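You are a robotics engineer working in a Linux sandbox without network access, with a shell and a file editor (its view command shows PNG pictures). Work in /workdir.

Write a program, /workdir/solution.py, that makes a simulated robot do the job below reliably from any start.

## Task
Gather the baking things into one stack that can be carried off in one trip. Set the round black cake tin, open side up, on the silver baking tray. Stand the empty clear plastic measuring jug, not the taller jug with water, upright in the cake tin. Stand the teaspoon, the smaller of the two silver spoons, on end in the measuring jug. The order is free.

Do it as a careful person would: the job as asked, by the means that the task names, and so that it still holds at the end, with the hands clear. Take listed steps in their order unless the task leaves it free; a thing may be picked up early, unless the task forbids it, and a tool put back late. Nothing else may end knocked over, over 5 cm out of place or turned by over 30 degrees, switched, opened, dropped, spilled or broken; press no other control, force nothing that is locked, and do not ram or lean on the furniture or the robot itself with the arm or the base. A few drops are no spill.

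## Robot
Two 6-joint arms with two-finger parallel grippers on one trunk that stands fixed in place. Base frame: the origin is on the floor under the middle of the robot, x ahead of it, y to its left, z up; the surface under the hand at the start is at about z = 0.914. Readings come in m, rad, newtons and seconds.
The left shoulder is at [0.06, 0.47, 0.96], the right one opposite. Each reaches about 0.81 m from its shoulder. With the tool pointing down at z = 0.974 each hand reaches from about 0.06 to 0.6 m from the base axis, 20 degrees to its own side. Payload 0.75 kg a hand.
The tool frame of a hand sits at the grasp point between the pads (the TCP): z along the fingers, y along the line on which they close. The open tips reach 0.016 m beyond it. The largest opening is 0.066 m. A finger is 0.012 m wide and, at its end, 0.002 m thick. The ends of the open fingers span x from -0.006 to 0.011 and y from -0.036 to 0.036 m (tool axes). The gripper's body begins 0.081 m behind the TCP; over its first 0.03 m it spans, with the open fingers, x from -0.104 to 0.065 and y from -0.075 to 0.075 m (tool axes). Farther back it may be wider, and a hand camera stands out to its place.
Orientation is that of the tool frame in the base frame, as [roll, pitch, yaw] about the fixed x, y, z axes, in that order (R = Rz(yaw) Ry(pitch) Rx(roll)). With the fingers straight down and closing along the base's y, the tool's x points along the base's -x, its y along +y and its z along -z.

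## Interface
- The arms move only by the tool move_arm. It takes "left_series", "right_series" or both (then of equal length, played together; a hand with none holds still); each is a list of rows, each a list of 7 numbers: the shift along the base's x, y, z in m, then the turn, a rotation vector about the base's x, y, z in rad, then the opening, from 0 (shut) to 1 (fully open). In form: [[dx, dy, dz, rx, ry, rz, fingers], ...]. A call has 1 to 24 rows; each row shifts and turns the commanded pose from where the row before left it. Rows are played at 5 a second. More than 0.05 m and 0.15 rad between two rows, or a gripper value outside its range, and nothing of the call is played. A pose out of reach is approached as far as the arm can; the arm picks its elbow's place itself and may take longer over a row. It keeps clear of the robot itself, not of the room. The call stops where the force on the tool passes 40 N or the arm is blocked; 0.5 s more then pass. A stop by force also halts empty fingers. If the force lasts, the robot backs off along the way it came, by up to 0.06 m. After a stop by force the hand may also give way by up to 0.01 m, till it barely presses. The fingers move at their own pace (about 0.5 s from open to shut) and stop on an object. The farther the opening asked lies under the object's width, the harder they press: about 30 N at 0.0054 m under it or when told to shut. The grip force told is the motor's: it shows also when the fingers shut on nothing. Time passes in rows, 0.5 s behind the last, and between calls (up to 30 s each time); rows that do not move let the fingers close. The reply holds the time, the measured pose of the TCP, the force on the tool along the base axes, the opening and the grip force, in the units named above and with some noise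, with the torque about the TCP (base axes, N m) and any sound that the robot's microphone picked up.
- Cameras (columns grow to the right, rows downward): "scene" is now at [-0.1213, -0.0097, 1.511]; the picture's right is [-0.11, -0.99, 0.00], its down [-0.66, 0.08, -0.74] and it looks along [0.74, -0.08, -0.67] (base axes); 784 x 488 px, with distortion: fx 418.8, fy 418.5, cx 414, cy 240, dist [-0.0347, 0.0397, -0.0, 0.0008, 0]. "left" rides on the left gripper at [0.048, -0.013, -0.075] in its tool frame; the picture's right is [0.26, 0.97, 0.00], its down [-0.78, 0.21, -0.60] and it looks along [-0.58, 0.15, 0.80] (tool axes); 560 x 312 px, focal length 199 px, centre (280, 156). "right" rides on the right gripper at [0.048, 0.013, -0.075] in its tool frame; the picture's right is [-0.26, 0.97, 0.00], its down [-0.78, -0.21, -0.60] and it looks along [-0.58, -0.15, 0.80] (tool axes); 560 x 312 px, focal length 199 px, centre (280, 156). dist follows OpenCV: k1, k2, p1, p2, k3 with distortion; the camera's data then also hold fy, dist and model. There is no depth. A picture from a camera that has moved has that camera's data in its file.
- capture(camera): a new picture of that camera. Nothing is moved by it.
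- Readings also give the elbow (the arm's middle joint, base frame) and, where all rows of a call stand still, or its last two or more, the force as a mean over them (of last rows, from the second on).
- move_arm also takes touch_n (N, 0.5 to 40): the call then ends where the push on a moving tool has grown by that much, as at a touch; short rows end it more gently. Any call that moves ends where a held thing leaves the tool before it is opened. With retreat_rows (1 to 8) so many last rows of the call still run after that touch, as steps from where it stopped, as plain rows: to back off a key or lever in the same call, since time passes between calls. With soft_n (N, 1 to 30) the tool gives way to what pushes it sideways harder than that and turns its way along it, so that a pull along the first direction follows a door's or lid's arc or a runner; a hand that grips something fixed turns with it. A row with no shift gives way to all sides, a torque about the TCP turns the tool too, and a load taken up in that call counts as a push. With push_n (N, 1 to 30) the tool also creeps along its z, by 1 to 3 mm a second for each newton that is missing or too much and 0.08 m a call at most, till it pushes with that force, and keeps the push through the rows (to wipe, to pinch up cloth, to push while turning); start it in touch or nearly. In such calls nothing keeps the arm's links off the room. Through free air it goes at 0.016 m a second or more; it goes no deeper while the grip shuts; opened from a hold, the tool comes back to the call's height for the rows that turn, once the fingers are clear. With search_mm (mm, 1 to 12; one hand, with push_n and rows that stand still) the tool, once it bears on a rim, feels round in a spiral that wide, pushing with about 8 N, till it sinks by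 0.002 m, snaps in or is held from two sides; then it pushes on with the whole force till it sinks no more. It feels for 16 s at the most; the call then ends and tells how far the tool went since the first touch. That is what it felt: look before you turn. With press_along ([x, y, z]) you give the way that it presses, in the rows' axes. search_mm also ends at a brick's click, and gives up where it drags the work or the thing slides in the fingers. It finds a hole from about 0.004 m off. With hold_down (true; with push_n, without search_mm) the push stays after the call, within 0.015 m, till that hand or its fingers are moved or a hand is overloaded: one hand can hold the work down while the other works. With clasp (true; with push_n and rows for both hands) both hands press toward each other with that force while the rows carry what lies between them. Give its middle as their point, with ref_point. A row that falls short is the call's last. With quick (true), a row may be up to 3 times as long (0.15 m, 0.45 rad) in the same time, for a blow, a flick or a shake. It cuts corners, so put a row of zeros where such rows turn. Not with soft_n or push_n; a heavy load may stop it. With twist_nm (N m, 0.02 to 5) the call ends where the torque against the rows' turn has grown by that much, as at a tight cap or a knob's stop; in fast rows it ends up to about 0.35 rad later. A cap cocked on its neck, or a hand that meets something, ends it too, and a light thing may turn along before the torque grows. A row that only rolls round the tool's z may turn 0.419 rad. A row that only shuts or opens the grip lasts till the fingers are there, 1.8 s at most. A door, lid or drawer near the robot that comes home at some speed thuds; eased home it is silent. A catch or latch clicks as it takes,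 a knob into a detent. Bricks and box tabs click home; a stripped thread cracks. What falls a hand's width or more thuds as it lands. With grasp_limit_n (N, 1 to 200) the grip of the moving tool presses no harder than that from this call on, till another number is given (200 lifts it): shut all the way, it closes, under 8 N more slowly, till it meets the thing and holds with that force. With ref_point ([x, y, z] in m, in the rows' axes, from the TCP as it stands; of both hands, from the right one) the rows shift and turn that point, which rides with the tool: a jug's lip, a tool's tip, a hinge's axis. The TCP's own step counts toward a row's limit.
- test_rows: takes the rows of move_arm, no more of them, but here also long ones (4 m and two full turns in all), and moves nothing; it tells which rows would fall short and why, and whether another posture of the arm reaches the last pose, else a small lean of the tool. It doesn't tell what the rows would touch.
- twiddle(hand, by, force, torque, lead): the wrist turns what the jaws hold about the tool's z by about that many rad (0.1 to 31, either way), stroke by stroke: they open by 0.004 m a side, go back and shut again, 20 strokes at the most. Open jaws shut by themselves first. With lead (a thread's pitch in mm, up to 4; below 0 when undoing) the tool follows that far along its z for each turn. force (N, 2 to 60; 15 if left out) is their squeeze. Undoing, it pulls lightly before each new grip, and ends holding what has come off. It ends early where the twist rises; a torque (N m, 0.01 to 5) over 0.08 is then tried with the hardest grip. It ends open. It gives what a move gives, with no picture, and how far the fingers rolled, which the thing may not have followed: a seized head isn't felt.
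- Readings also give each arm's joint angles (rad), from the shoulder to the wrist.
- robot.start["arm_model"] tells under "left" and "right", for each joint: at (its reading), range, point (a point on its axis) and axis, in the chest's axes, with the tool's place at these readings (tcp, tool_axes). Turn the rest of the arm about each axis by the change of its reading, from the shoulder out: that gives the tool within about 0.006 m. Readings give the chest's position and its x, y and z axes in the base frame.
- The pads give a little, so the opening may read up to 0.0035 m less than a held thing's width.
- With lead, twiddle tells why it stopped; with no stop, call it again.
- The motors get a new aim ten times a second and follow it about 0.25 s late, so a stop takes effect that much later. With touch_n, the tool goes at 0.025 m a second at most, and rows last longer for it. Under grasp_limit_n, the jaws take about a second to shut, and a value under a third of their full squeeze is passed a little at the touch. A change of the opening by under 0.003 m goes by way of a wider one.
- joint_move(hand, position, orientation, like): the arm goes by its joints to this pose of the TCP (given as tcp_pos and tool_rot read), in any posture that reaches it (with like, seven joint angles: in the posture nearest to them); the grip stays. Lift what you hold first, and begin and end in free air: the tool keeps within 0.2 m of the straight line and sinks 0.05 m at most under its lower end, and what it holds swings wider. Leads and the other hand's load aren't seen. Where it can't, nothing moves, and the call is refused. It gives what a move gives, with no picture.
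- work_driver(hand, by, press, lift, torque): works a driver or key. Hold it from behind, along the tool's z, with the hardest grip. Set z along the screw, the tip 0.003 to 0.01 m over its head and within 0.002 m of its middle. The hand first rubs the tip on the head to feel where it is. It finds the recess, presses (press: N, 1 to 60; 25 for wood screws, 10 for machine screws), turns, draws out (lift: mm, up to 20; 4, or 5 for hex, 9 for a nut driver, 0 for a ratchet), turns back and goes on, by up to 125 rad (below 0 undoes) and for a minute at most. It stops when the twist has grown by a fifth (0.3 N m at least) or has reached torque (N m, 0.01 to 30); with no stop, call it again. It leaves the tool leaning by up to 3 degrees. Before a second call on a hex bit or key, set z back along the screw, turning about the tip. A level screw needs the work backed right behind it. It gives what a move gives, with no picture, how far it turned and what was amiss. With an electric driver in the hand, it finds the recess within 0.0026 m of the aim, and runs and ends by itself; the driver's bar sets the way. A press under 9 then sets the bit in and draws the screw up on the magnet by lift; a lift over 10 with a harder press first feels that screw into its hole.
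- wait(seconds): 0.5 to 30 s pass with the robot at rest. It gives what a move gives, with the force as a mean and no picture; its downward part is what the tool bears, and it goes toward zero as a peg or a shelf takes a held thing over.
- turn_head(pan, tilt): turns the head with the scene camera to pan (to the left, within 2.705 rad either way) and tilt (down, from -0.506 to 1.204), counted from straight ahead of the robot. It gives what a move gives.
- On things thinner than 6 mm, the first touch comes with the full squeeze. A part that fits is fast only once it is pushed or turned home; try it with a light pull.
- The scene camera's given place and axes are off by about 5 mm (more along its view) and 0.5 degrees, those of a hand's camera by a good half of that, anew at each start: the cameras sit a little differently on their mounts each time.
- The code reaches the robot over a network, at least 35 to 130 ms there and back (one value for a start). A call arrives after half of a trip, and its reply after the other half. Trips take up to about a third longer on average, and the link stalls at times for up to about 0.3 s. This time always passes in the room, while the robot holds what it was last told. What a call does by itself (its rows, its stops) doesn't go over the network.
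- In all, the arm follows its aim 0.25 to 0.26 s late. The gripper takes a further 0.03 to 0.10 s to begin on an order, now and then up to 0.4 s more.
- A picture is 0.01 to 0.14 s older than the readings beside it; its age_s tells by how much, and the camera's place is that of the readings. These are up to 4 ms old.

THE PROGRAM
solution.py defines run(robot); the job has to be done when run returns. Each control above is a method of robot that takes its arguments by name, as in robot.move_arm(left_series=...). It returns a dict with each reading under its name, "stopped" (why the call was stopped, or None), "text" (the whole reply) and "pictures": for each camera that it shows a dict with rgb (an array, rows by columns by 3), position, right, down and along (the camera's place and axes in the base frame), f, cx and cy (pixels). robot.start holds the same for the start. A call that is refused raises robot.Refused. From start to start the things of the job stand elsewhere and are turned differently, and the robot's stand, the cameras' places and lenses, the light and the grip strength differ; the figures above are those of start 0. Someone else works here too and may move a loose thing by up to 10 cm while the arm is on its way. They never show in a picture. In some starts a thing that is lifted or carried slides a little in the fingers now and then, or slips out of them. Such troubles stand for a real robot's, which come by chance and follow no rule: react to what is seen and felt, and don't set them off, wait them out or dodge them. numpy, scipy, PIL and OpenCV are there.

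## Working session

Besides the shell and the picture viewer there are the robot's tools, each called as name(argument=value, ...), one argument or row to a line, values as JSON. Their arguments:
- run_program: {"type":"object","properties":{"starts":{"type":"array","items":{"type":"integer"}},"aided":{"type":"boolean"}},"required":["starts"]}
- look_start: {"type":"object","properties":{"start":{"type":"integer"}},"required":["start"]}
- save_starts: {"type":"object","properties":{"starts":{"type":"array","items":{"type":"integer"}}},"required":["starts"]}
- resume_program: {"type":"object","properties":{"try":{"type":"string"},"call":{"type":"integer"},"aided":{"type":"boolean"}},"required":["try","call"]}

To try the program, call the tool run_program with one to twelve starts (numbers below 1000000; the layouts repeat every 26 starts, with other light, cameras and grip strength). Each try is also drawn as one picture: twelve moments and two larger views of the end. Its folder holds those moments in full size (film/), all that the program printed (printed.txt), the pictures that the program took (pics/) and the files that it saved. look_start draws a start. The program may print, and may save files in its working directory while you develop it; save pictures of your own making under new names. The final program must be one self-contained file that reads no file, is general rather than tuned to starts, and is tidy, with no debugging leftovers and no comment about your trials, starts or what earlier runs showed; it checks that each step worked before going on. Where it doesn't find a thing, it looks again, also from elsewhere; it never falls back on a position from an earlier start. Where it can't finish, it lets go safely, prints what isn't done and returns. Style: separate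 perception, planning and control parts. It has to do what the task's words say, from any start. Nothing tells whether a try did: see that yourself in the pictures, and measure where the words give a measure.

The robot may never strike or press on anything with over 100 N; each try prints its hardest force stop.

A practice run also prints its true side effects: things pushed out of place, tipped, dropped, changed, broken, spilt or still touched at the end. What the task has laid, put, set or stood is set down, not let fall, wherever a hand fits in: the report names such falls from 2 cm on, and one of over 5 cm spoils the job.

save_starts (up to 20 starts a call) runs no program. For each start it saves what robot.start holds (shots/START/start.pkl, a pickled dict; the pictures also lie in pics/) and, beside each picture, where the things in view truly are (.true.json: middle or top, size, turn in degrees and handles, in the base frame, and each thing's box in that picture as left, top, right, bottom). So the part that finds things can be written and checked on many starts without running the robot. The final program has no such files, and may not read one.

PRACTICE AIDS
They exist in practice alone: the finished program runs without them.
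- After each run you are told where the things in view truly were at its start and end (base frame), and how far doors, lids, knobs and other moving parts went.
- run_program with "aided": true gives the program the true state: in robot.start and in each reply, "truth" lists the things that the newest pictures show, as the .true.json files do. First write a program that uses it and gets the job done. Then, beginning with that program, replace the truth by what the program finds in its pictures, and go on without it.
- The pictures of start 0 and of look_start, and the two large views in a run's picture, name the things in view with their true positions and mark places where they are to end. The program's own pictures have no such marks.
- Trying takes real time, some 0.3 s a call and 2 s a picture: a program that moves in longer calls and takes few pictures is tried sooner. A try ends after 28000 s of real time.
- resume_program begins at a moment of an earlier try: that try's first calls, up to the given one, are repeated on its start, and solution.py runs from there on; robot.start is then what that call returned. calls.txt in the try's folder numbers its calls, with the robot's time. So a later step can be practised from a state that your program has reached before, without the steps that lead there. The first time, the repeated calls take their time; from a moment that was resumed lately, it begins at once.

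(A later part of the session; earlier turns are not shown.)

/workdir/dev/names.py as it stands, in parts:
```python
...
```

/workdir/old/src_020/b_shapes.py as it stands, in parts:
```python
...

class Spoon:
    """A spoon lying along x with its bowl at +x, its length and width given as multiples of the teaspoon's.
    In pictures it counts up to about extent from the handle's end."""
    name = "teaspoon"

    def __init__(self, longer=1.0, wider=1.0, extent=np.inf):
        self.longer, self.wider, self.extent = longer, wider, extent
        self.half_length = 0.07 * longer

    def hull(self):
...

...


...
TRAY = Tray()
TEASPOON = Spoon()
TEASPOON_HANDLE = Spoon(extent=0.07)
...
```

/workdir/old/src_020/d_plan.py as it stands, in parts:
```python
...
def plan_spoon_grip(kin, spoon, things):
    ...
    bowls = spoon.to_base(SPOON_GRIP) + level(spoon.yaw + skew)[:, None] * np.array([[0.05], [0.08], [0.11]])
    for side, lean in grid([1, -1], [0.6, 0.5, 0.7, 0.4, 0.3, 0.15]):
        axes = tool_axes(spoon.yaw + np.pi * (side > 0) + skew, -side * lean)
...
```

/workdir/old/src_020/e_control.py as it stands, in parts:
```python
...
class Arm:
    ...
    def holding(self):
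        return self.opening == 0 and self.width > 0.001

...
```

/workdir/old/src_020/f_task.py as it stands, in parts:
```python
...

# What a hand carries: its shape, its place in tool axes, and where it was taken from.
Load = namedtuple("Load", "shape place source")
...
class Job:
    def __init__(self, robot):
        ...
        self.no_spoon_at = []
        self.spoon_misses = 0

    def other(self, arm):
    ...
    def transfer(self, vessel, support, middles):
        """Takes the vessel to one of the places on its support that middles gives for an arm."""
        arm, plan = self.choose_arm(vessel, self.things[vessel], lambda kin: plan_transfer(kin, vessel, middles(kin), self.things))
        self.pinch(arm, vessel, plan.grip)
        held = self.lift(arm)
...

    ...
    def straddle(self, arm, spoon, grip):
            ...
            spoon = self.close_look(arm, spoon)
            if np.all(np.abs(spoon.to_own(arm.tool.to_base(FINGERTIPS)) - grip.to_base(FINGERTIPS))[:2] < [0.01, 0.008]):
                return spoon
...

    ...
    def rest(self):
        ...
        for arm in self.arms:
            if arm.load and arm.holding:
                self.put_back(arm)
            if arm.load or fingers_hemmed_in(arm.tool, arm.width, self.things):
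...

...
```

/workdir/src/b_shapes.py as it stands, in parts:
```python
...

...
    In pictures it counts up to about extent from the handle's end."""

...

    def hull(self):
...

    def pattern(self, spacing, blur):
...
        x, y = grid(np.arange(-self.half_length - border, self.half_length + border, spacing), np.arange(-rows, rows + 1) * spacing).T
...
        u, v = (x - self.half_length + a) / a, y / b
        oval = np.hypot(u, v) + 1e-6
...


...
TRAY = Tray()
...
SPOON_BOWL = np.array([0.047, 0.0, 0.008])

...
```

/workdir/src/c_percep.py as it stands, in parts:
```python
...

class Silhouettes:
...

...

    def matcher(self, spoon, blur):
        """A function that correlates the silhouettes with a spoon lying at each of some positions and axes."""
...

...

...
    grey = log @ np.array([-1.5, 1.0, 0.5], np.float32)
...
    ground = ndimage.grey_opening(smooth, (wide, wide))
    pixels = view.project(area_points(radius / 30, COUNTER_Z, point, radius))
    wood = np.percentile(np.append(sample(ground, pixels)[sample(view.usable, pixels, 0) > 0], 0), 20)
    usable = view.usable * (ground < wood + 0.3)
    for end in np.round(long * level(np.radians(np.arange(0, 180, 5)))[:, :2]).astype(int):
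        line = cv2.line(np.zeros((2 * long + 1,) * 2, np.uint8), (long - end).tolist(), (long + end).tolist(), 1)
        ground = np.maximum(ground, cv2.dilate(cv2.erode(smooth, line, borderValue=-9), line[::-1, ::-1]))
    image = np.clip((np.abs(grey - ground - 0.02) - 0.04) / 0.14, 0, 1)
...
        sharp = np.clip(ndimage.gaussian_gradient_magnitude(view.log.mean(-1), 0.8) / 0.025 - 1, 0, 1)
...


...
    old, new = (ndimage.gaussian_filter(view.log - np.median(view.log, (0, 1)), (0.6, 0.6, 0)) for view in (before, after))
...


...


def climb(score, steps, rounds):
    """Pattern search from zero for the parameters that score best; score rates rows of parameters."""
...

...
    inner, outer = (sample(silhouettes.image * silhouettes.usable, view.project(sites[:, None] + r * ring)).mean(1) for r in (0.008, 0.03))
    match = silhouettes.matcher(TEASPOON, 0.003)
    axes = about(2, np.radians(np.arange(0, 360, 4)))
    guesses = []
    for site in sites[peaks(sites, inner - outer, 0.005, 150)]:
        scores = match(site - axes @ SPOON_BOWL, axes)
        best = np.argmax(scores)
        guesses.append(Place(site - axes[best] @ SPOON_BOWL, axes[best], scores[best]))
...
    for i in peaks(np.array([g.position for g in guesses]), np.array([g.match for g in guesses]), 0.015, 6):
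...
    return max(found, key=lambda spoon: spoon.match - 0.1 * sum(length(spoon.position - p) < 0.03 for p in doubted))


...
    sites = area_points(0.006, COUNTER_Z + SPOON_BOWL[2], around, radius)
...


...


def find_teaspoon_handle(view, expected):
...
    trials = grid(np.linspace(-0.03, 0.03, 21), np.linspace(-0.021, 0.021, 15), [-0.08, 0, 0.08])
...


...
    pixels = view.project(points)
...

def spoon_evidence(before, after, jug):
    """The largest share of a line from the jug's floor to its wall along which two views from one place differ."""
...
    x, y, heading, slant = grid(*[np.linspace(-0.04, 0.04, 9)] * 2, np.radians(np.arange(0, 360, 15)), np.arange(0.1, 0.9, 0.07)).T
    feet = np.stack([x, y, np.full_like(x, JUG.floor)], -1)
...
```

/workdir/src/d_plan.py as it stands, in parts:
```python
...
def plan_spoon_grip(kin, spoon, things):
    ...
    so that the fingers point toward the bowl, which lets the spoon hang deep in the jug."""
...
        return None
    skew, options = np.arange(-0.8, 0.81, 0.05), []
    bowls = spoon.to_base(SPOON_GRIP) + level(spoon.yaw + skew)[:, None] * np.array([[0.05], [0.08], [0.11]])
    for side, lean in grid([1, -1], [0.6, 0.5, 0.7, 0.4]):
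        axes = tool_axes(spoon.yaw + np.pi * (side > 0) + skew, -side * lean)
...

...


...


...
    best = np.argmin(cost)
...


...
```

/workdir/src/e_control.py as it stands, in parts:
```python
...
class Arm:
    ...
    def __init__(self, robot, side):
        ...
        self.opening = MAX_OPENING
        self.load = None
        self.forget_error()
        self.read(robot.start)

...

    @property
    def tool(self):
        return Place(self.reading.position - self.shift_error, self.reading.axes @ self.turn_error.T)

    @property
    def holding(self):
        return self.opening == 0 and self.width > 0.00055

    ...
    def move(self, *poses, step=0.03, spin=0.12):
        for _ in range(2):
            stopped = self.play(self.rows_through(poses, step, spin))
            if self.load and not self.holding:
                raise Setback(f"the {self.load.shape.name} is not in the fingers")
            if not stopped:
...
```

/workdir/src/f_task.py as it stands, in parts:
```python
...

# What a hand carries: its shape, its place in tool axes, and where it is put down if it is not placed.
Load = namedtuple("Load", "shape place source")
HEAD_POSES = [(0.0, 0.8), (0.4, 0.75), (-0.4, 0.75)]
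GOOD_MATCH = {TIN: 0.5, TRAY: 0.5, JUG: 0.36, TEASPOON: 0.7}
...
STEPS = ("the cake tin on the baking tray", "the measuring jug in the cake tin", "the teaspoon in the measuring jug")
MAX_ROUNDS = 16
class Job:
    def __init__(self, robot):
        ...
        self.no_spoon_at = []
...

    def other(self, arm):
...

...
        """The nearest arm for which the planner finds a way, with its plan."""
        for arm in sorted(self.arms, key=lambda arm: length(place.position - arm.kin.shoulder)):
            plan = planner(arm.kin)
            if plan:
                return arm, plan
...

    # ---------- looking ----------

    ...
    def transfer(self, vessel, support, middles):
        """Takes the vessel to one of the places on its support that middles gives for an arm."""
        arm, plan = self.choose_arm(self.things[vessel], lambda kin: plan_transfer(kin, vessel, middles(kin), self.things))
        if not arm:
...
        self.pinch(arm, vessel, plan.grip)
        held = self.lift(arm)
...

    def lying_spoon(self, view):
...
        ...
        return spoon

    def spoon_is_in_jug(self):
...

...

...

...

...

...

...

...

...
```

View /workdir/dev/v.png

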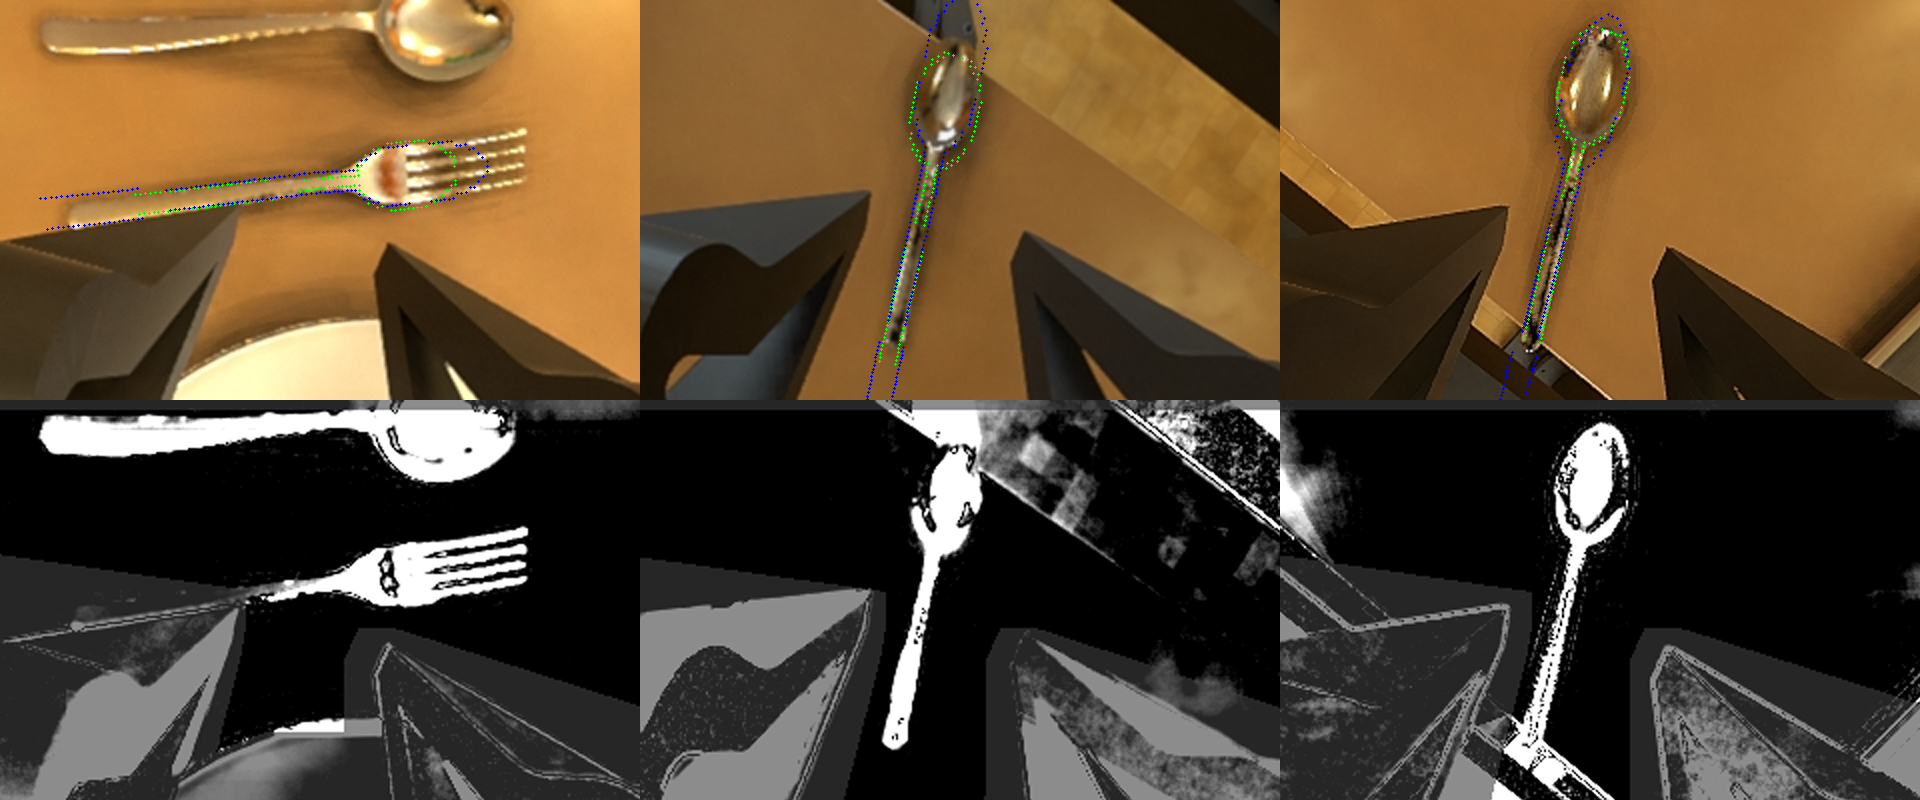

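```bash
cd /workdir && cp -r src old/src_020 && python3 - <<'E'
from dev.ed import *
# shapes
sub('b_shapes.py','''    """A spoon lying along x with its bowl at +x, its length and width given as multiples of the teaspoon's.
    In pictures it counts up to about extent from the handle's end."""
    name = "teaspoon"

    def __init__(self, longer=1.0, wider=1.0, extent=np.inf):
        self.longer, self.wider, self.extent = longer, wider, extent
        self.half_length = 0.07 * longer
''','''    """A piece of cutlery lying along x with its oval head, given by half its length and width, at +x.
    In pictures it counts up to about extent from the handle's end."""

    def __init__(self, name, half_length, head, extent=np.inf):
        self.name, self.half_length, self.head, self.extent = name, half_length, head, extent
''')
sub('b_shapes.py','class Spoon:','class Cutlery:')
between('b_shapes.py','''    def pattern(self''','''        u, v = (x''','''    def pattern(self, spacing, blur):
        """Points on and around it, how much of it a blurred picture shows at each, and their weights."""
        (a, b), border, size = self.head, 0.01 + 2 * blur, self.half_length / 0.07
        rows = int((b + border + 0.0005) / spacing)
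        x, y = grid(np.arange(-self.half_length - border, self.half_length + border, spacing), np.arange(-rows, rows + 1) * spacing).T
        along = x / size
        z = size * np.interp(along, [-0.07, -0.05, 0.012, 0.028, 0.07], [0.003, 0.002, 0.012, 0.007, 0.008])
        handle = np.maximum(np.abs(y) - size * np.interp(along, [-0.05, 0.01], [0.004, 0.0026]), size * (np.abs(along + 0.02) - 0.05))
''')
between('b_shapes.py','TEASPOON = Spoon()','SPOON_BOWL','''TEASPOON = Cutlery("teaspoon", 0.07, (0.023, 0.0145))
TEASPOON_HANDLE = Cutlery("teaspoon's handle", 0.07, (0.023, 0.0145), extent=0.07)
OTHER_CUTLERY = [Cutlery("dessert spoon", 0.095, (0.031, 0.02)), Cutlery("fork", 0.098, (0.04, 0.0135))]
''')
# perception
between('c_percep.py','class Silhouettes:','    def matcher','''class Silhouettes:
    """An image, from 0 to 1, of where a view shows small things that lie around a point."""

    def __init__(self, view, point, image, usable, least_share):
        self.view, self.scale, self.image, self.usable, self.least_share = view, view.scale(point), image, usable, least_share

''')
sub('c_percep.py','''def climb(score''','''def grey_silhouettes(view, point, radius, least_share=0.8):
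    """Narrow things that are greyer than the counter's wood. Shadows do not count, nor does the soft glare in a near view."""
    scale, log = view.scale(point), np.log(ndimage.gaussian_filter(view.rgb.astype(np.float32), (0.5, 0.5, 0)) + 3)
    grey = log @ np.array([-1.5, 1.0, 0.5], np.float32)
    smooth, wide, long = cv2.medianBlur(grey, 5), int(0.05 * scale) + 1, int(0.11 * scale)
    ground = ndimage.grey_opening(smooth, (wide, wide))
    pixels = view.project(area_points(radius / 30, COUNTER_Z, point, radius))
    wood = np.percentile(np.append(sample(ground, pixels)[sample(view.usable, pixels, 0) > 0], 0), 20)
    usable = view.usable * (ground < wood + 0.3)
    for end in np.round(long * level(np.radians(np.arange(0, 180, 5)))[:, :2]).astype(int):
        line = cv2.line(np.zeros((2 * long + 1,) * 2, np.uint8), (long - end).tolist(), (long + end).tolist(), 1)
        ground = np.maximum(ground, cv2.dilate(cv2.erode(smooth, line, borderValue=-9), line[::-1, ::-1]))
    image = np.clip((np.abs(grey - ground - 0.02) - 0.04) / 0.14, 0, 1)
    if scale > 1200:
        sharp = np.clip(ndimage.gaussian_gradient_magnitude(view.log.mean(-1), 0.8) / 0.025 - 1, 0, 1)
        disc = cv2.getStructuringElement(cv2.MORPH_ELLIPSE, (int(0.015 * scale) | 1,) * 2)
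        image = np.minimum(image, cv2.morphologyEx(sharp * usable, cv2.MORPH_CLOSE, disc))
    return Silhouettes(view, point, image, usable, least_share)


def change(before, after):
    """How far each pixel of a view lies beyond the colours around it in an earlier view from the same place."""
    old, new = (ndimage.gaussian_filter(view.log - np.median(view.log, (0, 1)), (0.6, 0.6, 0)) for view in (before, after))
    return np.maximum(new - ndimage.maximum_filter(old, (3, 3, 1)), ndimage.minimum_filter(old, (3, 3, 1)) - new).max(-1)


def new_silhouettes(before, after, point):
    """Things that have come into a view since an earlier one."""
    image = ndimage.grey_closing(np.clip((change(before, after) - 0.04) / 0.1, 0, 1), (3, 3))
    return Silhouettes(after, point, image, before.usable * after.usable, 0.5)


def climb(score''')
between('c_percep.py','def find_teaspoon(view','def spoon_evidence','''def best_teaspoon(silhouettes, sites, rivals=(), doubted=()):
    """The best match for a teaspoon that lies with its bowl near one of the sites, leaving out those that
    rival cutlery explains better. A match counts for less at the doubted positions."""
    view, ring = silhouettes.view, level(np.arange(12) * np.pi / 6)
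    inner, outer = (sample(silhouettes.image * silhouettes.usable, view.project(sites[:, None] + r * ring)).mean(1) for r in (0.008, 0.03))
    match = silhouettes.matcher(TEASPOON, 0.003)
    axes = about(2, np.radians(np.arange(0, 360, 4)))
    guesses = []
    for site in sites[peaks(sites, inner - outer, 0.005, 150)]:
        scores = match(site - axes @ SPOON_BOWL, axes)
        best = np.argmax(scores)
        guesses.append(Place(site - axes[best] @ SPOON_BOWL, axes[best], scores[best]))
    found, shifts = [], grid(np.arange(-0.024, 0.01, 0.006), [0], [0])
    for i in peaks(np.array([g.position for g in guesses]), np.array([g.match for g in guesses]), 0.015, 6):
        fit = fit_spoon(silhouettes, TEASPOON, guesses[i])
        unrivalled = all(fit_spoon(silhouettes, rival, fit, shifts).match < fit.match for rival in rivals)
        found.append(Place(fit.position, fit.axes, unrivalled * fit.match / max(length(fit.position - view.position) / CUTLERY_RANGE, 1)))
    return max(found, key=lambda spoon: spoon.match - 0.1 * sum(length(spoon.position - p) < 0.03 for p in doubted))


def find_teaspoon(view, around, radius, rivals, doubted=()):
    """The teaspoon on the bare counter."""
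    sites = area_points(0.006, COUNTER_Z + SPOON_BOWL[2], around, radius)
    return best_teaspoon(grey_silhouettes(view, sites.mean(0), radius + 0.04 if radius else 0.3), sites, rivals, doubted)


def find_fallen_teaspoon(before, after, around, radius):
    """The teaspoon where it did not lie before, which may be on the tray."""
    return best_teaspoon(new_silhouettes(before, after, around), area_points(0.006, COUNTER_Z + TRAY.floor + SPOON_BOWL[2], around, radius))


def find_teaspoon_handle(view, expected):
    """The teaspoon in a close view, placed by its handle: away from the fingers, the camera's error of aim tells more."""
    trials = grid(np.linspace(-0.03, 0.03, 21), np.linspace(-0.021, 0.021, 15), [-0.08, 0, 0.08])
    return fit_spoon(grey_silhouettes(view, expected.position, 0.06, 0.35), TEASPOON_HANDLE, expected, trials, 0.065)


def bareness(view, points):
    """For each set of points on the counter, the share at which the view shows it smooth and of its usual colour."""
    colour, edges = ndimage.gaussian_filter(view.log @ PALE, 1.0), ndimage.gaussian_gradient_magnitude(view.log.mean(-1), 1.0)
    pixels = view.project(points)
    seen = sample(colour, pixels)
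    return np.mean((np.abs(seen - np.median(seen)) < 0.2) & (sample(ndimage.maximum_filter(edges, 5), pixels) < 0.03), -1)


''')
between('c_percep.py','''    old, new = (ndimage.gaussian_filter(view.log - np.median(view.log, (0, 1)), (0.6, 0.6, 0)) for view in (before, after))
    beyond''','''    x, y, heading, slant''','''    changed = ndimage.maximum_filter(change(before, after) > 0.06, 3)
''')
# planning
sub('d_plan.py','''    skew, options = np.arange(-0.8, 0.81, 0.05), []
''','''    if clearance(spoon.to_base([SPOON_BOWL, SPOON_END]), things) < 0:
        return None
    skew, options = np.arange(-0.8, 0.81, 0.05), []
''')
sub('d_plan.py','[0.6, 0.5, 0.7, 0.4, 0.3, 0.15]','[0.6, 0.5, 0.7, 0.4]')
open('src/d_plan.py','a').write('''

NARROW_OPENING = 0.03


def rim_distance(points, tray):
    """Level distance of points from the tray's wall."""
    return np.abs(np.max(np.abs(tray.to_own(points)[..., :2]) - TRAY.half, -1) + 0.005) - 0.005


def plan_cramped_grip(kin, spoon, things):
    """The tool, in the spoon's axes, for whichever grip on its handle has the most room."""
    along, aside, side, skew, lean, bank = grid(np.arange(-0.052, 0.01, 0.014), [-0.004, 0, 0.004], [0, np.pi], np.linspace(-0.6, 0.6, 5),
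                                                np.linspace(-0.6, 0.6, 7), np.linspace(-0.45, 0.45, 7)).T
    axes = tool_axes(spoon.yaw + side + skew, lean, bank)
    tips = spoon.to_base(np.stack([along, aside, np.full_like(along, SPOON_GRIP[2])], -1))
    positions = tips - axes @ FINGERTIPS
    points = riding(positions, axes, np.concatenate(gripper_points(NARROW_OPENING)))
    to_tin, to_jug = (clearance(points, {shape: things[shape]}) for shape in (TIN, JUG))
    to_rim = rim_distance(riding(tips, axes, grid([0], np.linspace(-0.55, 0.55, 7) * NARROW_OPENING, [0])), things[TRAY]).min(-1)
    strain = np.maximum(kin.strain(positions, axes), kin.strain(positions - 0.05 * axes[..., 2], axes))
    cost = (effort(strain) + crowding(to_tin, 0.012) + crowding(to_jug, 0.02) + crowding(to_rim, 0.014)
            + 3 * skew ** 2 + lean ** 2 + 6 * bank ** 2 + (aside / 0.005) ** 2 + ((along + 0.02) / 0.04) ** 2
            + IMPOSSIBLE * ((strain > 1.15) | (to_tin < -0.005) | (to_jug < 0.005)))
    best = np.argmin(cost)
    return spoon.relative(Place(positions[best], axes[best])) if cost[best] < IMPOSSIBLE else None


def plan_spoon_spot(kin, grip, things, view):
    """A bare place beside the tray where a spoon in this grip can be laid down, to be gripped well afterwards."""
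    tray = things[TRAY]
    toward = np.sign(tray.to_own(kin.shoulder))
    sites = tray.to_base(toward * grid([0.1, 0.05, 0.0], TRAY.half[1] + np.array([0.11, 0.15]), [0.0]))
    bare = bareness(view, sites[:, None] + area_points(0.008, 0.0, np.zeros(3), 0.085))
    which, yaw = grid(range(len(sites)), np.radians(np.arange(0, 360, 15))).T
    spots, axes = sites[which.astype(int)], about(2, yaw)
    cost = 30 * (1 - bare[which.astype(int)]) + 0.05 * which + 0.1 * wrap(yaw - bearing(spots - kin.shoulder)) ** 2
    for hand in (grip, Place(SPOON_GRIP + TIP_REACH * UP, tool_axes(np.pi, -0.6))):
        positions, turned = spots + axes @ hand.position, axes @ hand.axes
        points = riding(positions, turned, np.concatenate(gripper_points(SPOON_OPENING)))
        cost += effort(kin.strain(positions + 0.03 * UP, turned)) + 3 * crowding(clearance(points, things), 0.04)
    return Place(spots[np.argmin(cost)], axes[np.argmin(cost)])
''')
# control
sub('e_control.py','self.width > 0.001','self.width > 0.00055')
# task
sub('f_task.py','''        self.spoon_misses = 0
''','''        self.spoon_area = (None, 0.0)
        self.spoon_tries = 0
''')
between('f_task.py','''    def choose_arm(''','''    # ---------- looking''','''    def choose_arm(self, place, planner):
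        """The nearest arm for which the planner finds a way, with its plan."""
        for arm in sorted(self.arms, key=lambda arm: length(place.position - arm.kin.shoulder)):
            plan = planner(arm.kin)
            if plan:
                return arm, plan
        return None, None

''')
sub('f_task.py','''self.choose_arm(vessel, self.things[vessel], lambda kin: plan_transfer(kin, vessel, middles(kin), self.things))
''','''self.choose_arm(self.things[vessel], lambda kin: plan_transfer(kin, vessel, middles(kin), self.things))
        if not arm:
            raise Setback(f"no arm can take the {vessel.name} to its place")
''')
between('f_task.py','''    def lying_spoon(''','''    def seek_spoon(''','''    def lying_spoon(self, view):
        clear = past(past(view, TIN, self.things[TIN]), JUG, self.things[JUG])
        spoon = find_teaspoon(past(clear, TRAY, self.things[TRAY]), *self.spoon_area, OTHER_CUTLERY, self.no_spoon_at)
        if spoon.match < SURE_MATCH and view is self.overview and self.empty_jug_view:
            return best_of([spoon, find_fallen_teaspoon(self.empty_jug_view, clear, *self.spoon_area)])
        return spoon

    def spoon_is_in_jug(self):
        return (self.empty_jug_view and spoon_evidence(self.empty_jug_view, self.overview, self.things[JUG]) > 0.55
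                and self.lying_spoon(self.overview).match < GOOD_MATCH[TEASPOON])

''')
sub('f_task.py','TEASPOON: 0.7}\n','TEASPOON: 0.7}\nSURE_MATCH = 0.8\n')
between('f_task.py','''    def take_spoon(''','''    def insert_spoon(''','''    def lift_spoon(self, arm, spoon):
        arm.shut_on_surface()
        if not arm.holding:
            raise Setback("the teaspoon was not gripped")
        spoon = squared(spoon, arm.tool)
        arm.load = Load(TEASPOON, arm.tool.relative(spoon), spoon)
        arm.rise(0.045 * UP, step=0.012)

    def take_spoon(self, arm, spoon, grip):
        arm.opening = SPOON_OPENING
        self.aim(arm, spoon.position, 0.19, spoon.yaw + np.pi, -0.45)
        rivals, needed = ((), 0.6) if spoon.match > SURE_MATCH else (OTHER_CUTLERY, GOOD_MATCH[TEASPOON])
        seen = find_teaspoon(self.hand_view(arm), spoon.to_base(SPOON_BOWL), 0.05, rivals)
        if seen.match < needed:
            self.no_spoon_at.append(spoon.position)
            raise Setback("the teaspoon is not where it was seen")
        way = flat(self.things[JUG].position - spoon.position)
        self.spoon_area = (spoon.position + way / 2, length(way) / 2 + 0.18)
        self.empty_jug_view = past(self.overview, TEASPOON, spoon)
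        arm.travel(seen.carrying(grip).shifted(0.045 * UP), self.things)
        arm.settle(seen.carrying(grip).shifted(0.032 * UP), step=0.008, tolerance=0.006)
        self.lift_spoon(arm, self.straddle(arm, self.close_look(arm, seen), grip))

    def free_spoon(self, spoon):
        """Moves the spoon from where it cannot be gripped well to a clear place."""
        arm, grip = self.choose_arm(spoon, lambda kin: plan_cramped_grip(kin, spoon, self.things))
        if not arm:
            raise Setback("no hand can get at the teaspoon")
        pick, arm.opening = spoon.carrying(grip), NARROW_OPENING
        self.aim(arm, self.things[TIN].position + 0.04 * UP, 0.32, bearing(-pick.axes[:, 0]), 0.2)
        self.sight(arm, TIN)
        arm.travel(pick.shifted(-0.06 * pick.axes[:, 2]), self.things)
        arm.settle(pick.shifted(0.012 * (UP - pick.axes[:, 2])), step=0.008)
        arm.touch_down(spoon.position[2])
        self.lift_spoon(arm, spoon)
        self.check_unmoved(TIN)
        arm.load = arm.load._replace(source=plan_spoon_spot(arm.kin, grip, self.things, self.overview))

''')
between('f_task.py','''    def stand_spoon(''','''    # ---------- the whole''','''    def stand_spoon(self):
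        spoon = self.seek_spoon()
        self.spoon_tries += 1
        arm, grip = self.choose_arm(spoon, lambda kin: plan_spoon_grip(kin, spoon, self.things))
        if not arm or (self.spoon_tries % 4 == 0 and spoon.match > SURE_MATCH):
            self.free_spoon(spoon)
        else:
            self.take_spoon(arm, spoon, grip)
            self.insert_spoon(arm)

''')
sub('f_task.py','''            if arm.load and arm.holding:
''','''            if arm.load and (arm.holding or arm.load.shape is TEASPOON):  # held by its flat sides, a spoon hardly parts the fingers
''')
sub('f_task.py','and where it was taken from.','and where it is put down if it is not placed.')
sub('f_task.py','''spoon.to_own(arm.tool.to_base(FINGERTIPS)) - grip.to_base(FINGERTIPS))''','''spoon.to_own(arm.tool.to_base(FINGERTIPS)) - SPOON_GRIP)''')
E
sed -i 's/plan_spoon_shift plan_righting/plan_cramped_grip plan_spoon_spot plan_righting/' dev/z_debug.py; ./build.sh; cat dev/t6.py | head -30
```

```text
undefined set() unused {'sys'}
from dev.util import *
import time
from multiprocessing import Pool
globals().update(source())
def one(s):
    st=pickle.load(open(f'shots/{s}/start.pkl','rb')); T={}
    for c in ('scene','left','right'):
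        for t in json.load(open(f'shots/{s}/pics/000_{c}.true.json'))['things']: T[t['name'] if 'centre' in t else 'jb']=t
    v=View(st['pictures']['scene']); t0=time.time()
    if 'teaspoon' not in T: return f'{s} none'
    tr=np.array(T['teaspoon']['centre']); tr[2]=.914; P=Place(tr,about(2,np.radians(T['teaspoon']['yaw'])))
    hid=[Place(flat(np.array(T[n].get('centre',T[n].get('top'))))+.914*UP,about(2,np.radians(T[n]['yaw']))).to_base(sh.hull()) for n,sh in (('cake tin',TIN),('baking tray',TRAY),('jb',JUG)) if n in T]
    v=v.without(hid,4)
    p=find_teaspoon(v); e=np.round((p.position-tr)*1000).astype(int); dy=np.degrees(wrap(p.yaw-P.yaw))
    q=find_teaspoon(v.without([P.to_base(grid([-.08,.08],[-.025,.025],[0]))],3))
    return f"{s} {p.match:.2f} {e[0]},{e[1]} {dy:.0f}d  false {q.match:.2f} at {np.round(q.position[:2],2)}"
if __name__=='__main__':
    R=Pool(4).map(one,list(range(32))+[52,53])
    for i in range(0,len(R),2): print(' || '.join(R[i:i+2]))
```

```bash
cd /workdir && python3 - <<'E'
from dev.ed import *
sub('e_control.py','''            stopped = self.play(self.rows_through(poses, step, spin))
            if self.load and not self.holding:
''','''            held = self.load and self.holding
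            stopped = self.play(self.rows_through(poses, step, spin))
            if held and not self.holding:
                self.felt_loss = bool(stopped)
''')
sub('e_control.py','''        self.load = None
        self.forget_error()
''','''        self.load, self.felt_loss = None, False
        self.forget_error()
''')
sub('e_control.py','''        self.load = None
        self.set_opening(opening)
''','''        self.load, self.felt_loss = None, False
        self.set_opening(opening)
''')
sub('e_control.py','''    @property
    def carried(self):''','''    @property
    def may_hold(self):
        """A spoon that has rolled flat between the pads hardly parts them."""
        return self.load and (self.holding or (self.load.shape is TEASPOON and not self.felt_loss))

    @property
    def carried(self):''')
sub('f_task.py','''            if arm.load and (arm.holding or arm.load.shape is TEASPOON):  # held by its flat sides, a spoon hardly parts the fingers
''','''            if arm.may_hold:
''')
sub('dev/t6.py','p=find_teaspoon(v);','p=find_teaspoon(v,None,0,OTHER_CUTLERY);')
sub('dev/t6.py','[0]))],3))','[0]))],3),None,0,OTHER_CUTLERY)')
E
cat > dev/z_drop.py <<'E'


import os
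_rng = np.random.default_rng(int.from_bytes(os.urandom(4), 'little')); _drops = [3]; _ins = Job.insert_spoon
def _drop(self, arm):
    if not _drops[0]: return _ins(self, arm)
    _drops[0] -= 1
    tin, jug = self.things[TIN], self.things[JUG]
    self.aim(arm, tin.position + 0.04 * UP, 0.34, bearing(jug.position - arm.kin.shoulder), 0.5)
    above = plan_insertion(arm.kin, arm.load.place, self.things).above
    share = _rng.uniform(-0.35, 0.1) if _drops[0] else _rng.uniform(0.0, 0.7)
    arm.move(between(arm.tool, above, share)); _note('FORCED DROP', round(share, 2))
    arm.set_opening(0.012); arm.set_opening(0); arm.felt_loss = True; self.spoon_tries = 0
    raise Setback('forced drop')
Job.insert_spoon = _drop
E
cat > build.sh <<'E'
#!/bin/sh
cd /workdir; cat src/*.py > solution.py; [ "$1" = final ] || cat dev/z_debug.py >> solution.py
[ -f "dev/z_$1.py" ] && cat dev/z_$1.py >> solution.py
python3 -m py_compile solution.py
python3 dev/names.py
E
./build.sh drop; OMP_NUM_THREADS=1 python3 -m dev.t6 | sed 's/ at \[[^]]*\]//g' | paste - -
```

```text
undefined set() unused {'sys'}
0 0.87 0,-2 1d  false 0.63 || 1 0.92 6,-7 -1d  false 0.65	2 0.89 -6,-4 -2d  false 0.58 || 3 0.86 -3,0 -3d  false 0.60
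4 0.91 1,-7 2d  false 0.49 || 5 0.89 1,4 -1d  false 0.54	6 0.92 2,-3 1d  false 0.47 || 7 0.88 0,-4 -1d  false 0.56
8 0.87 -6,-1 3d  false 0.56 || 9 0.90 -1,-9 -2d  false 0.63	10 0.87 5,-5 -0d  false 0.61 || 11 0.79 4,0 1d  false 0.64
12 0.92 -8,-4 -0d  false 0.00 || 13 0.85 -4,0 0d  false 0.66	14 0.93 8,3 1d  false 0.70 || 15 0.93 13,1 0d  false 0.50
16 0.91 -2,13 2d  false 0.59 || 17 0.90 -6,10 -2d  false 0.68	18 0.92 0,-10 2d  false 0.63 || 19 0.92 -1,-7 -0d  false 0.57
20 0.94 10,6 2d  false 0.66 || 21 0.90 6,3 0d  false 0.54	22 0.87 5,5 -1d  false 0.61 || 23 0.91 -6,6 1d  false 0.64
24 0.91 -3,-4 1d  false 0.66 || 25 0.90 3,5 -0d  false 0.74	26 0.89 -13,-2 2d  false 0.54 || 27 0.91 5,0 -1d  false 0.59
28 0.86 -8,1 -2d  false 0.65 || 29 0.84 5,2 -3d  false 0.54	30 0.91 -5,-1 1d  false 0.61 || 31 0.92 -6,-5 -1d  false 0.59
52 0.86 -3,3 1d  false 0.65 || 53 0.92 -4,-10 0d  false 0.61	
```

run_program(
  starts=[66,67,68,70],
  aided=true,
)

```text
start 66: the program ran to its end; ended at 202 s after 107 calls; force stops 0; side effects: none; picture: runs/021_start66/film.png
truly, at the start (base frame, m): cake tin middle [0.453, -0.311, 0.951], turned 36.0 degrees; baking tray middle [0.462, 0.03, 0.923], turned -9.0 degrees; measuring jug middle [0.676, 0.347, 0.986], turned 124.0 degrees; teaspoon middle [0.393, 0.343, 0.921], turned 22.0 degrees; measuring jug top [0.684, 0.335, 0.918], turned 124.0 degrees
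truly, at the end (base frame, m): cake tin middle [0.438, 0.037, 0.955], turned 35.0 degrees; baking tray middle [0.457, 0.033, 0.923], turned -9.0 degrees; measuring jug middle [0.438, 0.029, 0.994], turned 76.0 degrees; teaspoon middle [0.317, 0.177, 0.931], turned 80.0 degrees; measuring jug top [0.434, 0.015, 0.926], turned 76.0 degrees; dinner plate middle [0.48, 0.695, 0.933], turned -73.0 degrees; dinner plate middle [0.48, 0.695, 0.926], turned -90.0 degrees
Looking again: forced drop.
Looking again: the teaspoon was not gripped.
Looking again: the teaspoon was not gripped.
The stack is complete.

start 67: the program ran to its end; ended at 353 s after 168 calls; force stops 0; side effects: teaspoon on the floor; teaspoon was dropped, not set down; picture: runs/021_start67/film.png
truly, at the start (base frame, m): cake tin middle [0.437, -0.297, 0.951], turned 98.0 degrees; baking tray middle [0.427, 0.006, 0.923], turned -178.0 degrees; measuring jug middle [0.639, 0.305, 0.986], turned -164.0 degrees; teaspoon middle [0.333, 0.329, 0.921], turned 30.0 degrees
truly, at the end (base frame, m): cake tin middle [0.421, 0.008, 0.955], turned 87.0 degrees; baking tray middle [0.427, 0.006, 0.923], turned -178.0 degrees; measuring jug middle [0.431, 0.012, 0.994], turned -152.0 degrees; measuring jug top [0.444, 0.019, 0.926], turned -152.0 degrees; dinner plate middle [0.48, 0.645, 0.933], turned -73.0 degrees; dinner plate middle [0.48, 0.645, 0.926], turned -90.0 degrees
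Looking again: forced drop.
Looking again: the teaspoon could not be found.
Looking again: the teaspoon could not be found.
Looking again: the teaspoon could not be found.
Looking again: the teaspoon could not be found.
Looking again: the teaspoon could not be found.
The stack is complete.

start 68: the program ran to its end; ended at 284 s after 120 calls; force stops 0; side effects: none; picture: runs/021_start68/film.png
truly, at the start (base frame, m): cake tin middle [0.435, -0.271, 0.951], turned 48.0 degrees; baking tray middle [0.5, 0.05, 0.923], turned 0.0 degrees; measuring jug middle [0.525, 0.382, 0.986], turned -106.0 degrees; teaspoon middle [0.331, 0.327, 0.921], turned -58.0 degrees; measuring jug top [0.529, 0.396, 0.918], turned -106.0 degrees
truly, at the end (base frame, m): cake tin middle [0.456, 0.058, 0.955], turned 38.0 degrees; baking tray middle [0.493, 0.055, 0.923], turned 0.0 degrees; measuring jug middle [0.461, 0.065, 0.994], turned -104.0 degrees; teaspoon middle [0.329, 0.171, 0.932], turned 128.0 degrees; measuring jug top [0.464, 0.08, 0.926], turned -104.0 degrees; dinner plate middle [0.48, 0.695, 0.933], turned -73.0 degrees; dinner plate middle [0.48, 0.695, 0.926], turned -90.0 degrees
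Looking again: the cake tin was not gripped.
Looking again: forced drop.
Looking again: the teaspoon was not gripped.
Looking again: no hand can get at the teaspoon.
Looking again: the teaspoon was not gripped.
Looking again: no hand can get at the teaspoon.
Looking again: no hand can get at the teaspoon.
Looking again: no hand can get at the teaspoon.
Looking again: no hand can get at the teaspoon.
Looking again: no hand can get at the teaspoon.
Looking again: no hand can get at the teaspoon.
Looking again: no hand can get at the teaspoon.
Looking again: no hand can get at the teaspoon.
Looking again: no hand can get at the teaspoon.
Not done: the teaspoon in the measuring jug.

start 70: the program ran to its end; ended at 709 s after 296 calls; force stops 0; side effects: none; picture: runs/021_start70/film.png
truly, at the start (base frame, m): cake tin middle [0.542, -0.323, 0.951], turned 105.0 degrees; baking tray middle [0.45, 0.0, 0.923], turned 0.0 degrees; measuring jug middle [0.53, 0.316, 0.986], turned 55.0 degrees; teaspoon middle [0.312, 0.207, 0.921], turned -43.0 degrees; measuring jug top [0.522, 0.304, 0.918], turned 55.0 degrees
truly, at the end (base frame, m): cake tin middle [0.434, 0.01, 0.955], turned 93.0 degrees; baking tray middle [0.453, 0.01, 0.923], turned -1.0 degrees; measuring jug middle [0.428, 0.009, 0.994], turned 9.0 degrees; teaspoon middle [0.33, 0.13, 0.931], turned 69.0 degrees; measuring jug top [0.413, 0.007, 0.926], turned 9.0 degrees; dinner plate middle [0.43, 0.645, 0.933], turned -73.0 degrees; dinner plate middle [0.43, 0.645, 0.926], turned -90.0 degrees
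Looking again: forced drop.
Looking again: the teaspoon could not be found.
Looking again: the teaspoon could not be found.
Looking again: the teaspoon could not be found.
Looking again: the teaspoon could not be found.
Looking again: the teaspoon could not be found.
Looking again: the teaspoon could not be found.
Looking again: the teaspoon could not be found.
Looking again: the teaspoon could not be found.
Looking again: the teaspoon could not be found.
Looking again: the teaspoon could not be found.
Looking again: the teaspoon could not be found.
Looking again: the teaspoon was not gripped.
The stack is complete.
```

```bash
cd /workdir && f(){ awk '/FORCED/{p=1} p' runs/021_start$1/out.txt | grep -v 'find_tray\|find_vessel\|find_jug\|viewpoints' | sed 's/off [-0-9,]* //; s/ t0 m/ m/; s/next_step.survey.//' | head -$2 | cut -c1-150; }; echo 66; f 66 50; echo 67;  grep -B2 -A2 FORCED runs/021_start67/out.txt | cut -c1-150; grep evidence runs/021_start67/out.txt | paste -s; echo 70; f 70 12;  grep evidence runs/021_start70/out.txt | awk '{print $3}' | paste -s
```

```text
66
FORCED DROP -0.28
74 126.8 l _drop/set_opening 341,159,1161 Fz -6.2 w 11.5  heard:thud spoon[333,175,931 y125 t15 f908]
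75 127.7 l _drop/set_opening 342,160,1162 Fz -3.4 w 0.0  
SETBACK forced drop
76 129.1 l let_go/set_opening 342,160,1162 Fz 5.6 w 37.8  
77 130.9 l rise/move 331,173,1246 Fz -19.4 w 37.8  
78 134.1 l travel/move 246,596,1209 Fz 9.3 w 66.1  
79 PIC 22 scene scene 
  = spoon_evidence  0.000
  = find_teaspoon  <274,239,914 y-38 m0.64>
  = find_fallen_teaspoon  <403,128,918 y169 m0.76>
  = plan_spoon_grip  None
  = plan_spoon_grip  None
  = plan_cramped_grip  <11,-9,17 y-34 t146 m0.00>
80 145.4 l travel/move 340,132,1146 Fz -8.4 w 29.9  
81 PIC 23 left sight/hand_view/look 
  = find_from_hand cake tin <432,51,913 y0 t1 m0.86>
82 148.1 l travel/move 359,173,985 Fz 7.6 w 29.9  
83 149.8 l settle/move 376,162,948 Fz 0.8 w 29.9  
84 151.0 l settle/move 380,159,955 Fz 0.7 w 29.9  
85 153.6 l sink/press_down 383,156,938 Fz 7.4 w 29.9  spoon[332,174,931 y121 t12 f910]
86 154.9 l sink/press_down 384,155,938 Fz 10.1 w 29.9  spoon[332,174,931 y120 t13 f909]
87 157.1 l shut_on_surface/press_down 384,154,932 Fz 10.5 w 15.8  
88 158.6 l shut_on_surface/press_down 383,153,932 Fz 10.6 w 0.1  tin[444,35,955 y35 t0 f918] tray[463,31,923 y-9 t0 f914] jug[444,28,994 y76 t0 f922] 
SETBACK the teaspoon was not gripped
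89 159.6 l let_go/set_opening 383,152,932 Fz 10.8 w 37.0  tin[445,37,955 y34 t0 f918] tray[465,33,923 y-10 t0 f914] jug[445,29,994 y76 t0 f922] spoon[
90 161.5 l rise/move 365,174,983 Fz -8.8 w 38.0  tin[442,42,955 y34 t0 f918] tray[462,39,923 y-10 t0 f914] jug[442,34,994 y76 t0 f922] spoon[323,183,9
91 162.7 l rise/move 368,169,1006 Fz -9.1 w 38.0  
92 166.1 l travel/move 246,595,1221 Fz -7.0 w 66.0  
93 PIC 24 scene scene 
  = spoon_evidence  1.000
  = find_teaspoon  <294,202,914 y37 m0.69>
  = find_fallen_teaspoon  <578,152,918 y-19 m0.77>
  = find_teaspoon  <294,202,914 y37 m0.69>
  = find_fallen_teaspoon  <578,152,918 y-19 m0.77>
  = plan_spoon_grip  None
  = plan_spoon_grip  None
  = plan_cramped_grip  <-58,8,17 y-34 t157 m0.00>
94 179.8 l travel/move 422,74,1141 Fz -10.5 w 29.9  
95 PIC 25 left sight/hand_view/look 
  = find_from_hand cake tin <437,47,924 y0 t1 m0.75>
96 182.8 l travel/move 503,203,1001 Fz 6.2 w 29.9  
97 184.8 l settle/move 518,193,959 Fz -2.5 w 29.9  
98 185.8 l settle/move 520,190,962 Fz -4.0 w 29.9  
99 188.3 l sink/press_down 523,189,942 Fz 10.3 w 29.8  
100 189.7 l sink/press_down 523,189,942 Fz 7.8 w 29.8  
101 191.8 l shut_on_surface/press_down 521,188,927 Fz 15.5 w 16.3  
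102 193.4 l shut_on_surface/press_down 519,185,927 Fz 8.9 w 0.0  
SETBACK the teaspoon was not gripped
103 195.2 l let_go/set_opening 522,189,928 Fz 2.5 w 37.7  tin[438,37,955 y35 t0 f918] tray[457,33,923 y-9 t0 f914] jug[438,29,994 y76 t0 f922] spoon[3
67
  = plan_insertion  <435,30,1238 y130 t123 m0.00> <456,5,1061 y130 t137 m0.00> 0.222
67 118.5 l _drop/move 317,122,1171 off 3,-3,-25 Fz 8.1 w 7.2  spoon[300,135,1131 y137 t56 f1068]
FORCED DROP -0.18
68 119.8 l _drop/set_opening 317,122,1171 off 2,-3,-26 Fz 7.0 w 12.5  heard:thud spoon[48,440,29 y-61 t28 f-4]
69 120.8 l _drop/set_opening 316,122,1171 off 2,-3,-26 Fz 6.4 w 0.2  spoon[23,443,8 y-64 t176 f-3]
  = spoon_evidence  0.000	  = spoon_evidence  0.150	  = spoon_evidence  0.150	  = spoon_evidence  0.075	  = spoon_evidence  0.250	  = spoon_evidence  1.000
70
FORCED DROP -0.08
68 125.1 l _drop/set_opening 354,116,1179 Fz -2.9 w 12.4  heard:thud spoon[362,124,963 y103 t52 f905]
69 126.1 l _drop/set_opening 354,115,1179 Fz 4.4 w 0.0  
SETBACK forced drop
70 127.1 l let_go/set_opening 354,115,1178 Fz 9.4 w 38.0  
71 129.1 l rise/move 342,131,1255 Fz -21.9 w 38.0  
72 132.6 l travel/move 245,598,1212 Fz 9.9 w 66.2  
73 PIC 20 scene scene 
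  = spoon_evidence  0.125
  = find_teaspoon  <385,205,914 y-123 m0.55>
  = find_fallen_teaspoon  <410,130,918 y146 m0.69>
  = find_teaspoon  <384,207,914 y-125 m0.58>
0.125	0.225	0.150	0.175	0.250	0.150	0.225	0.125	0.300	0.200	0.350	0.150	1.000
```

```bash
cd /workdir && cat > dev/t20.py <<'E'
"""before/after overview crops with change"""
from dev.t18 import *
rows=[]
for r in sys.argv[1:]:
    L=load(r); txt=open(f'runs/{r}/out.txt').read(); ov=[i for i,e in enumerate(L) if 'survey' in e['tag']]
    k=int(re.search(r'FORCED[\s\S]*?PIC (\d+)',txt)[1]); b=max(i for i in ov if i<k)
    B,A=View(L[b]['pic']),View(L[k]['pic']); T=L[k]['truth']['spoon']; c=A.project(T[0]); print(r,T,(A.position-B.position)*1e3,np.degrees(rotvec_of(A.axes@B.axes.T)))
    S=new_silhouettes(B,A,T[0]); h=[e for e in L[k:] if 'sight' in e['tag']]
    rows+=[up(crop(A.rgb,c,140,78),4),up(crop(norm(change(B,A),0,.3),c,140,78),4),h[0]['pic']['rgb'] if h else A.rgb[:312,:560]]
    print([np.round(np.degrees(length(rotvec_of(View(L[i]['pic']).axes@B.axes.T))),2) for i in ov])
sheet(rows,3)
E
OMP_NUM_THREADS=1 python3 -m dev.t20 021_start66 021_start68 021_start70 | sed 's/np.float64//g'
```

```text
021_start66 (array([0.333, 0.175, 0.931]), 125.0, 15, 0.908) [0. 0. 0.] [2.47771276e-13 4.14664701e-08 2.86476473e-03]
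[(0.0), (0.0), (0.0), (0.0), (0.0), (0.0)]
021_start68 (array([0.335, 0.165, 0.932]), 129.0, 12, 0.91) [0. 0. 0.] [0. 0. 0.]
[(0.0), (0.0), (0.0), (0.0), (0.0), (0.0), (0.0), (0.0), (0.0), (0.0), (0.0), (0.0), (0.0), (0.0), (0.0), (0.0)]
021_start70 (array([0.362, 0.124, 0.963]), 103.0, 52, 0.905) [0. 0. 0.] [ 5.61544170e-05 -5.89653857e-08  6.91600074e-03]
[(0.0), (0.0), (0.0), (0.01), (0.07), (0.15), (0.11), (0.18), (0.16), (0.17), (0.04), (0.14), (0.16), (0.18), (0.05), (0.05)]
```

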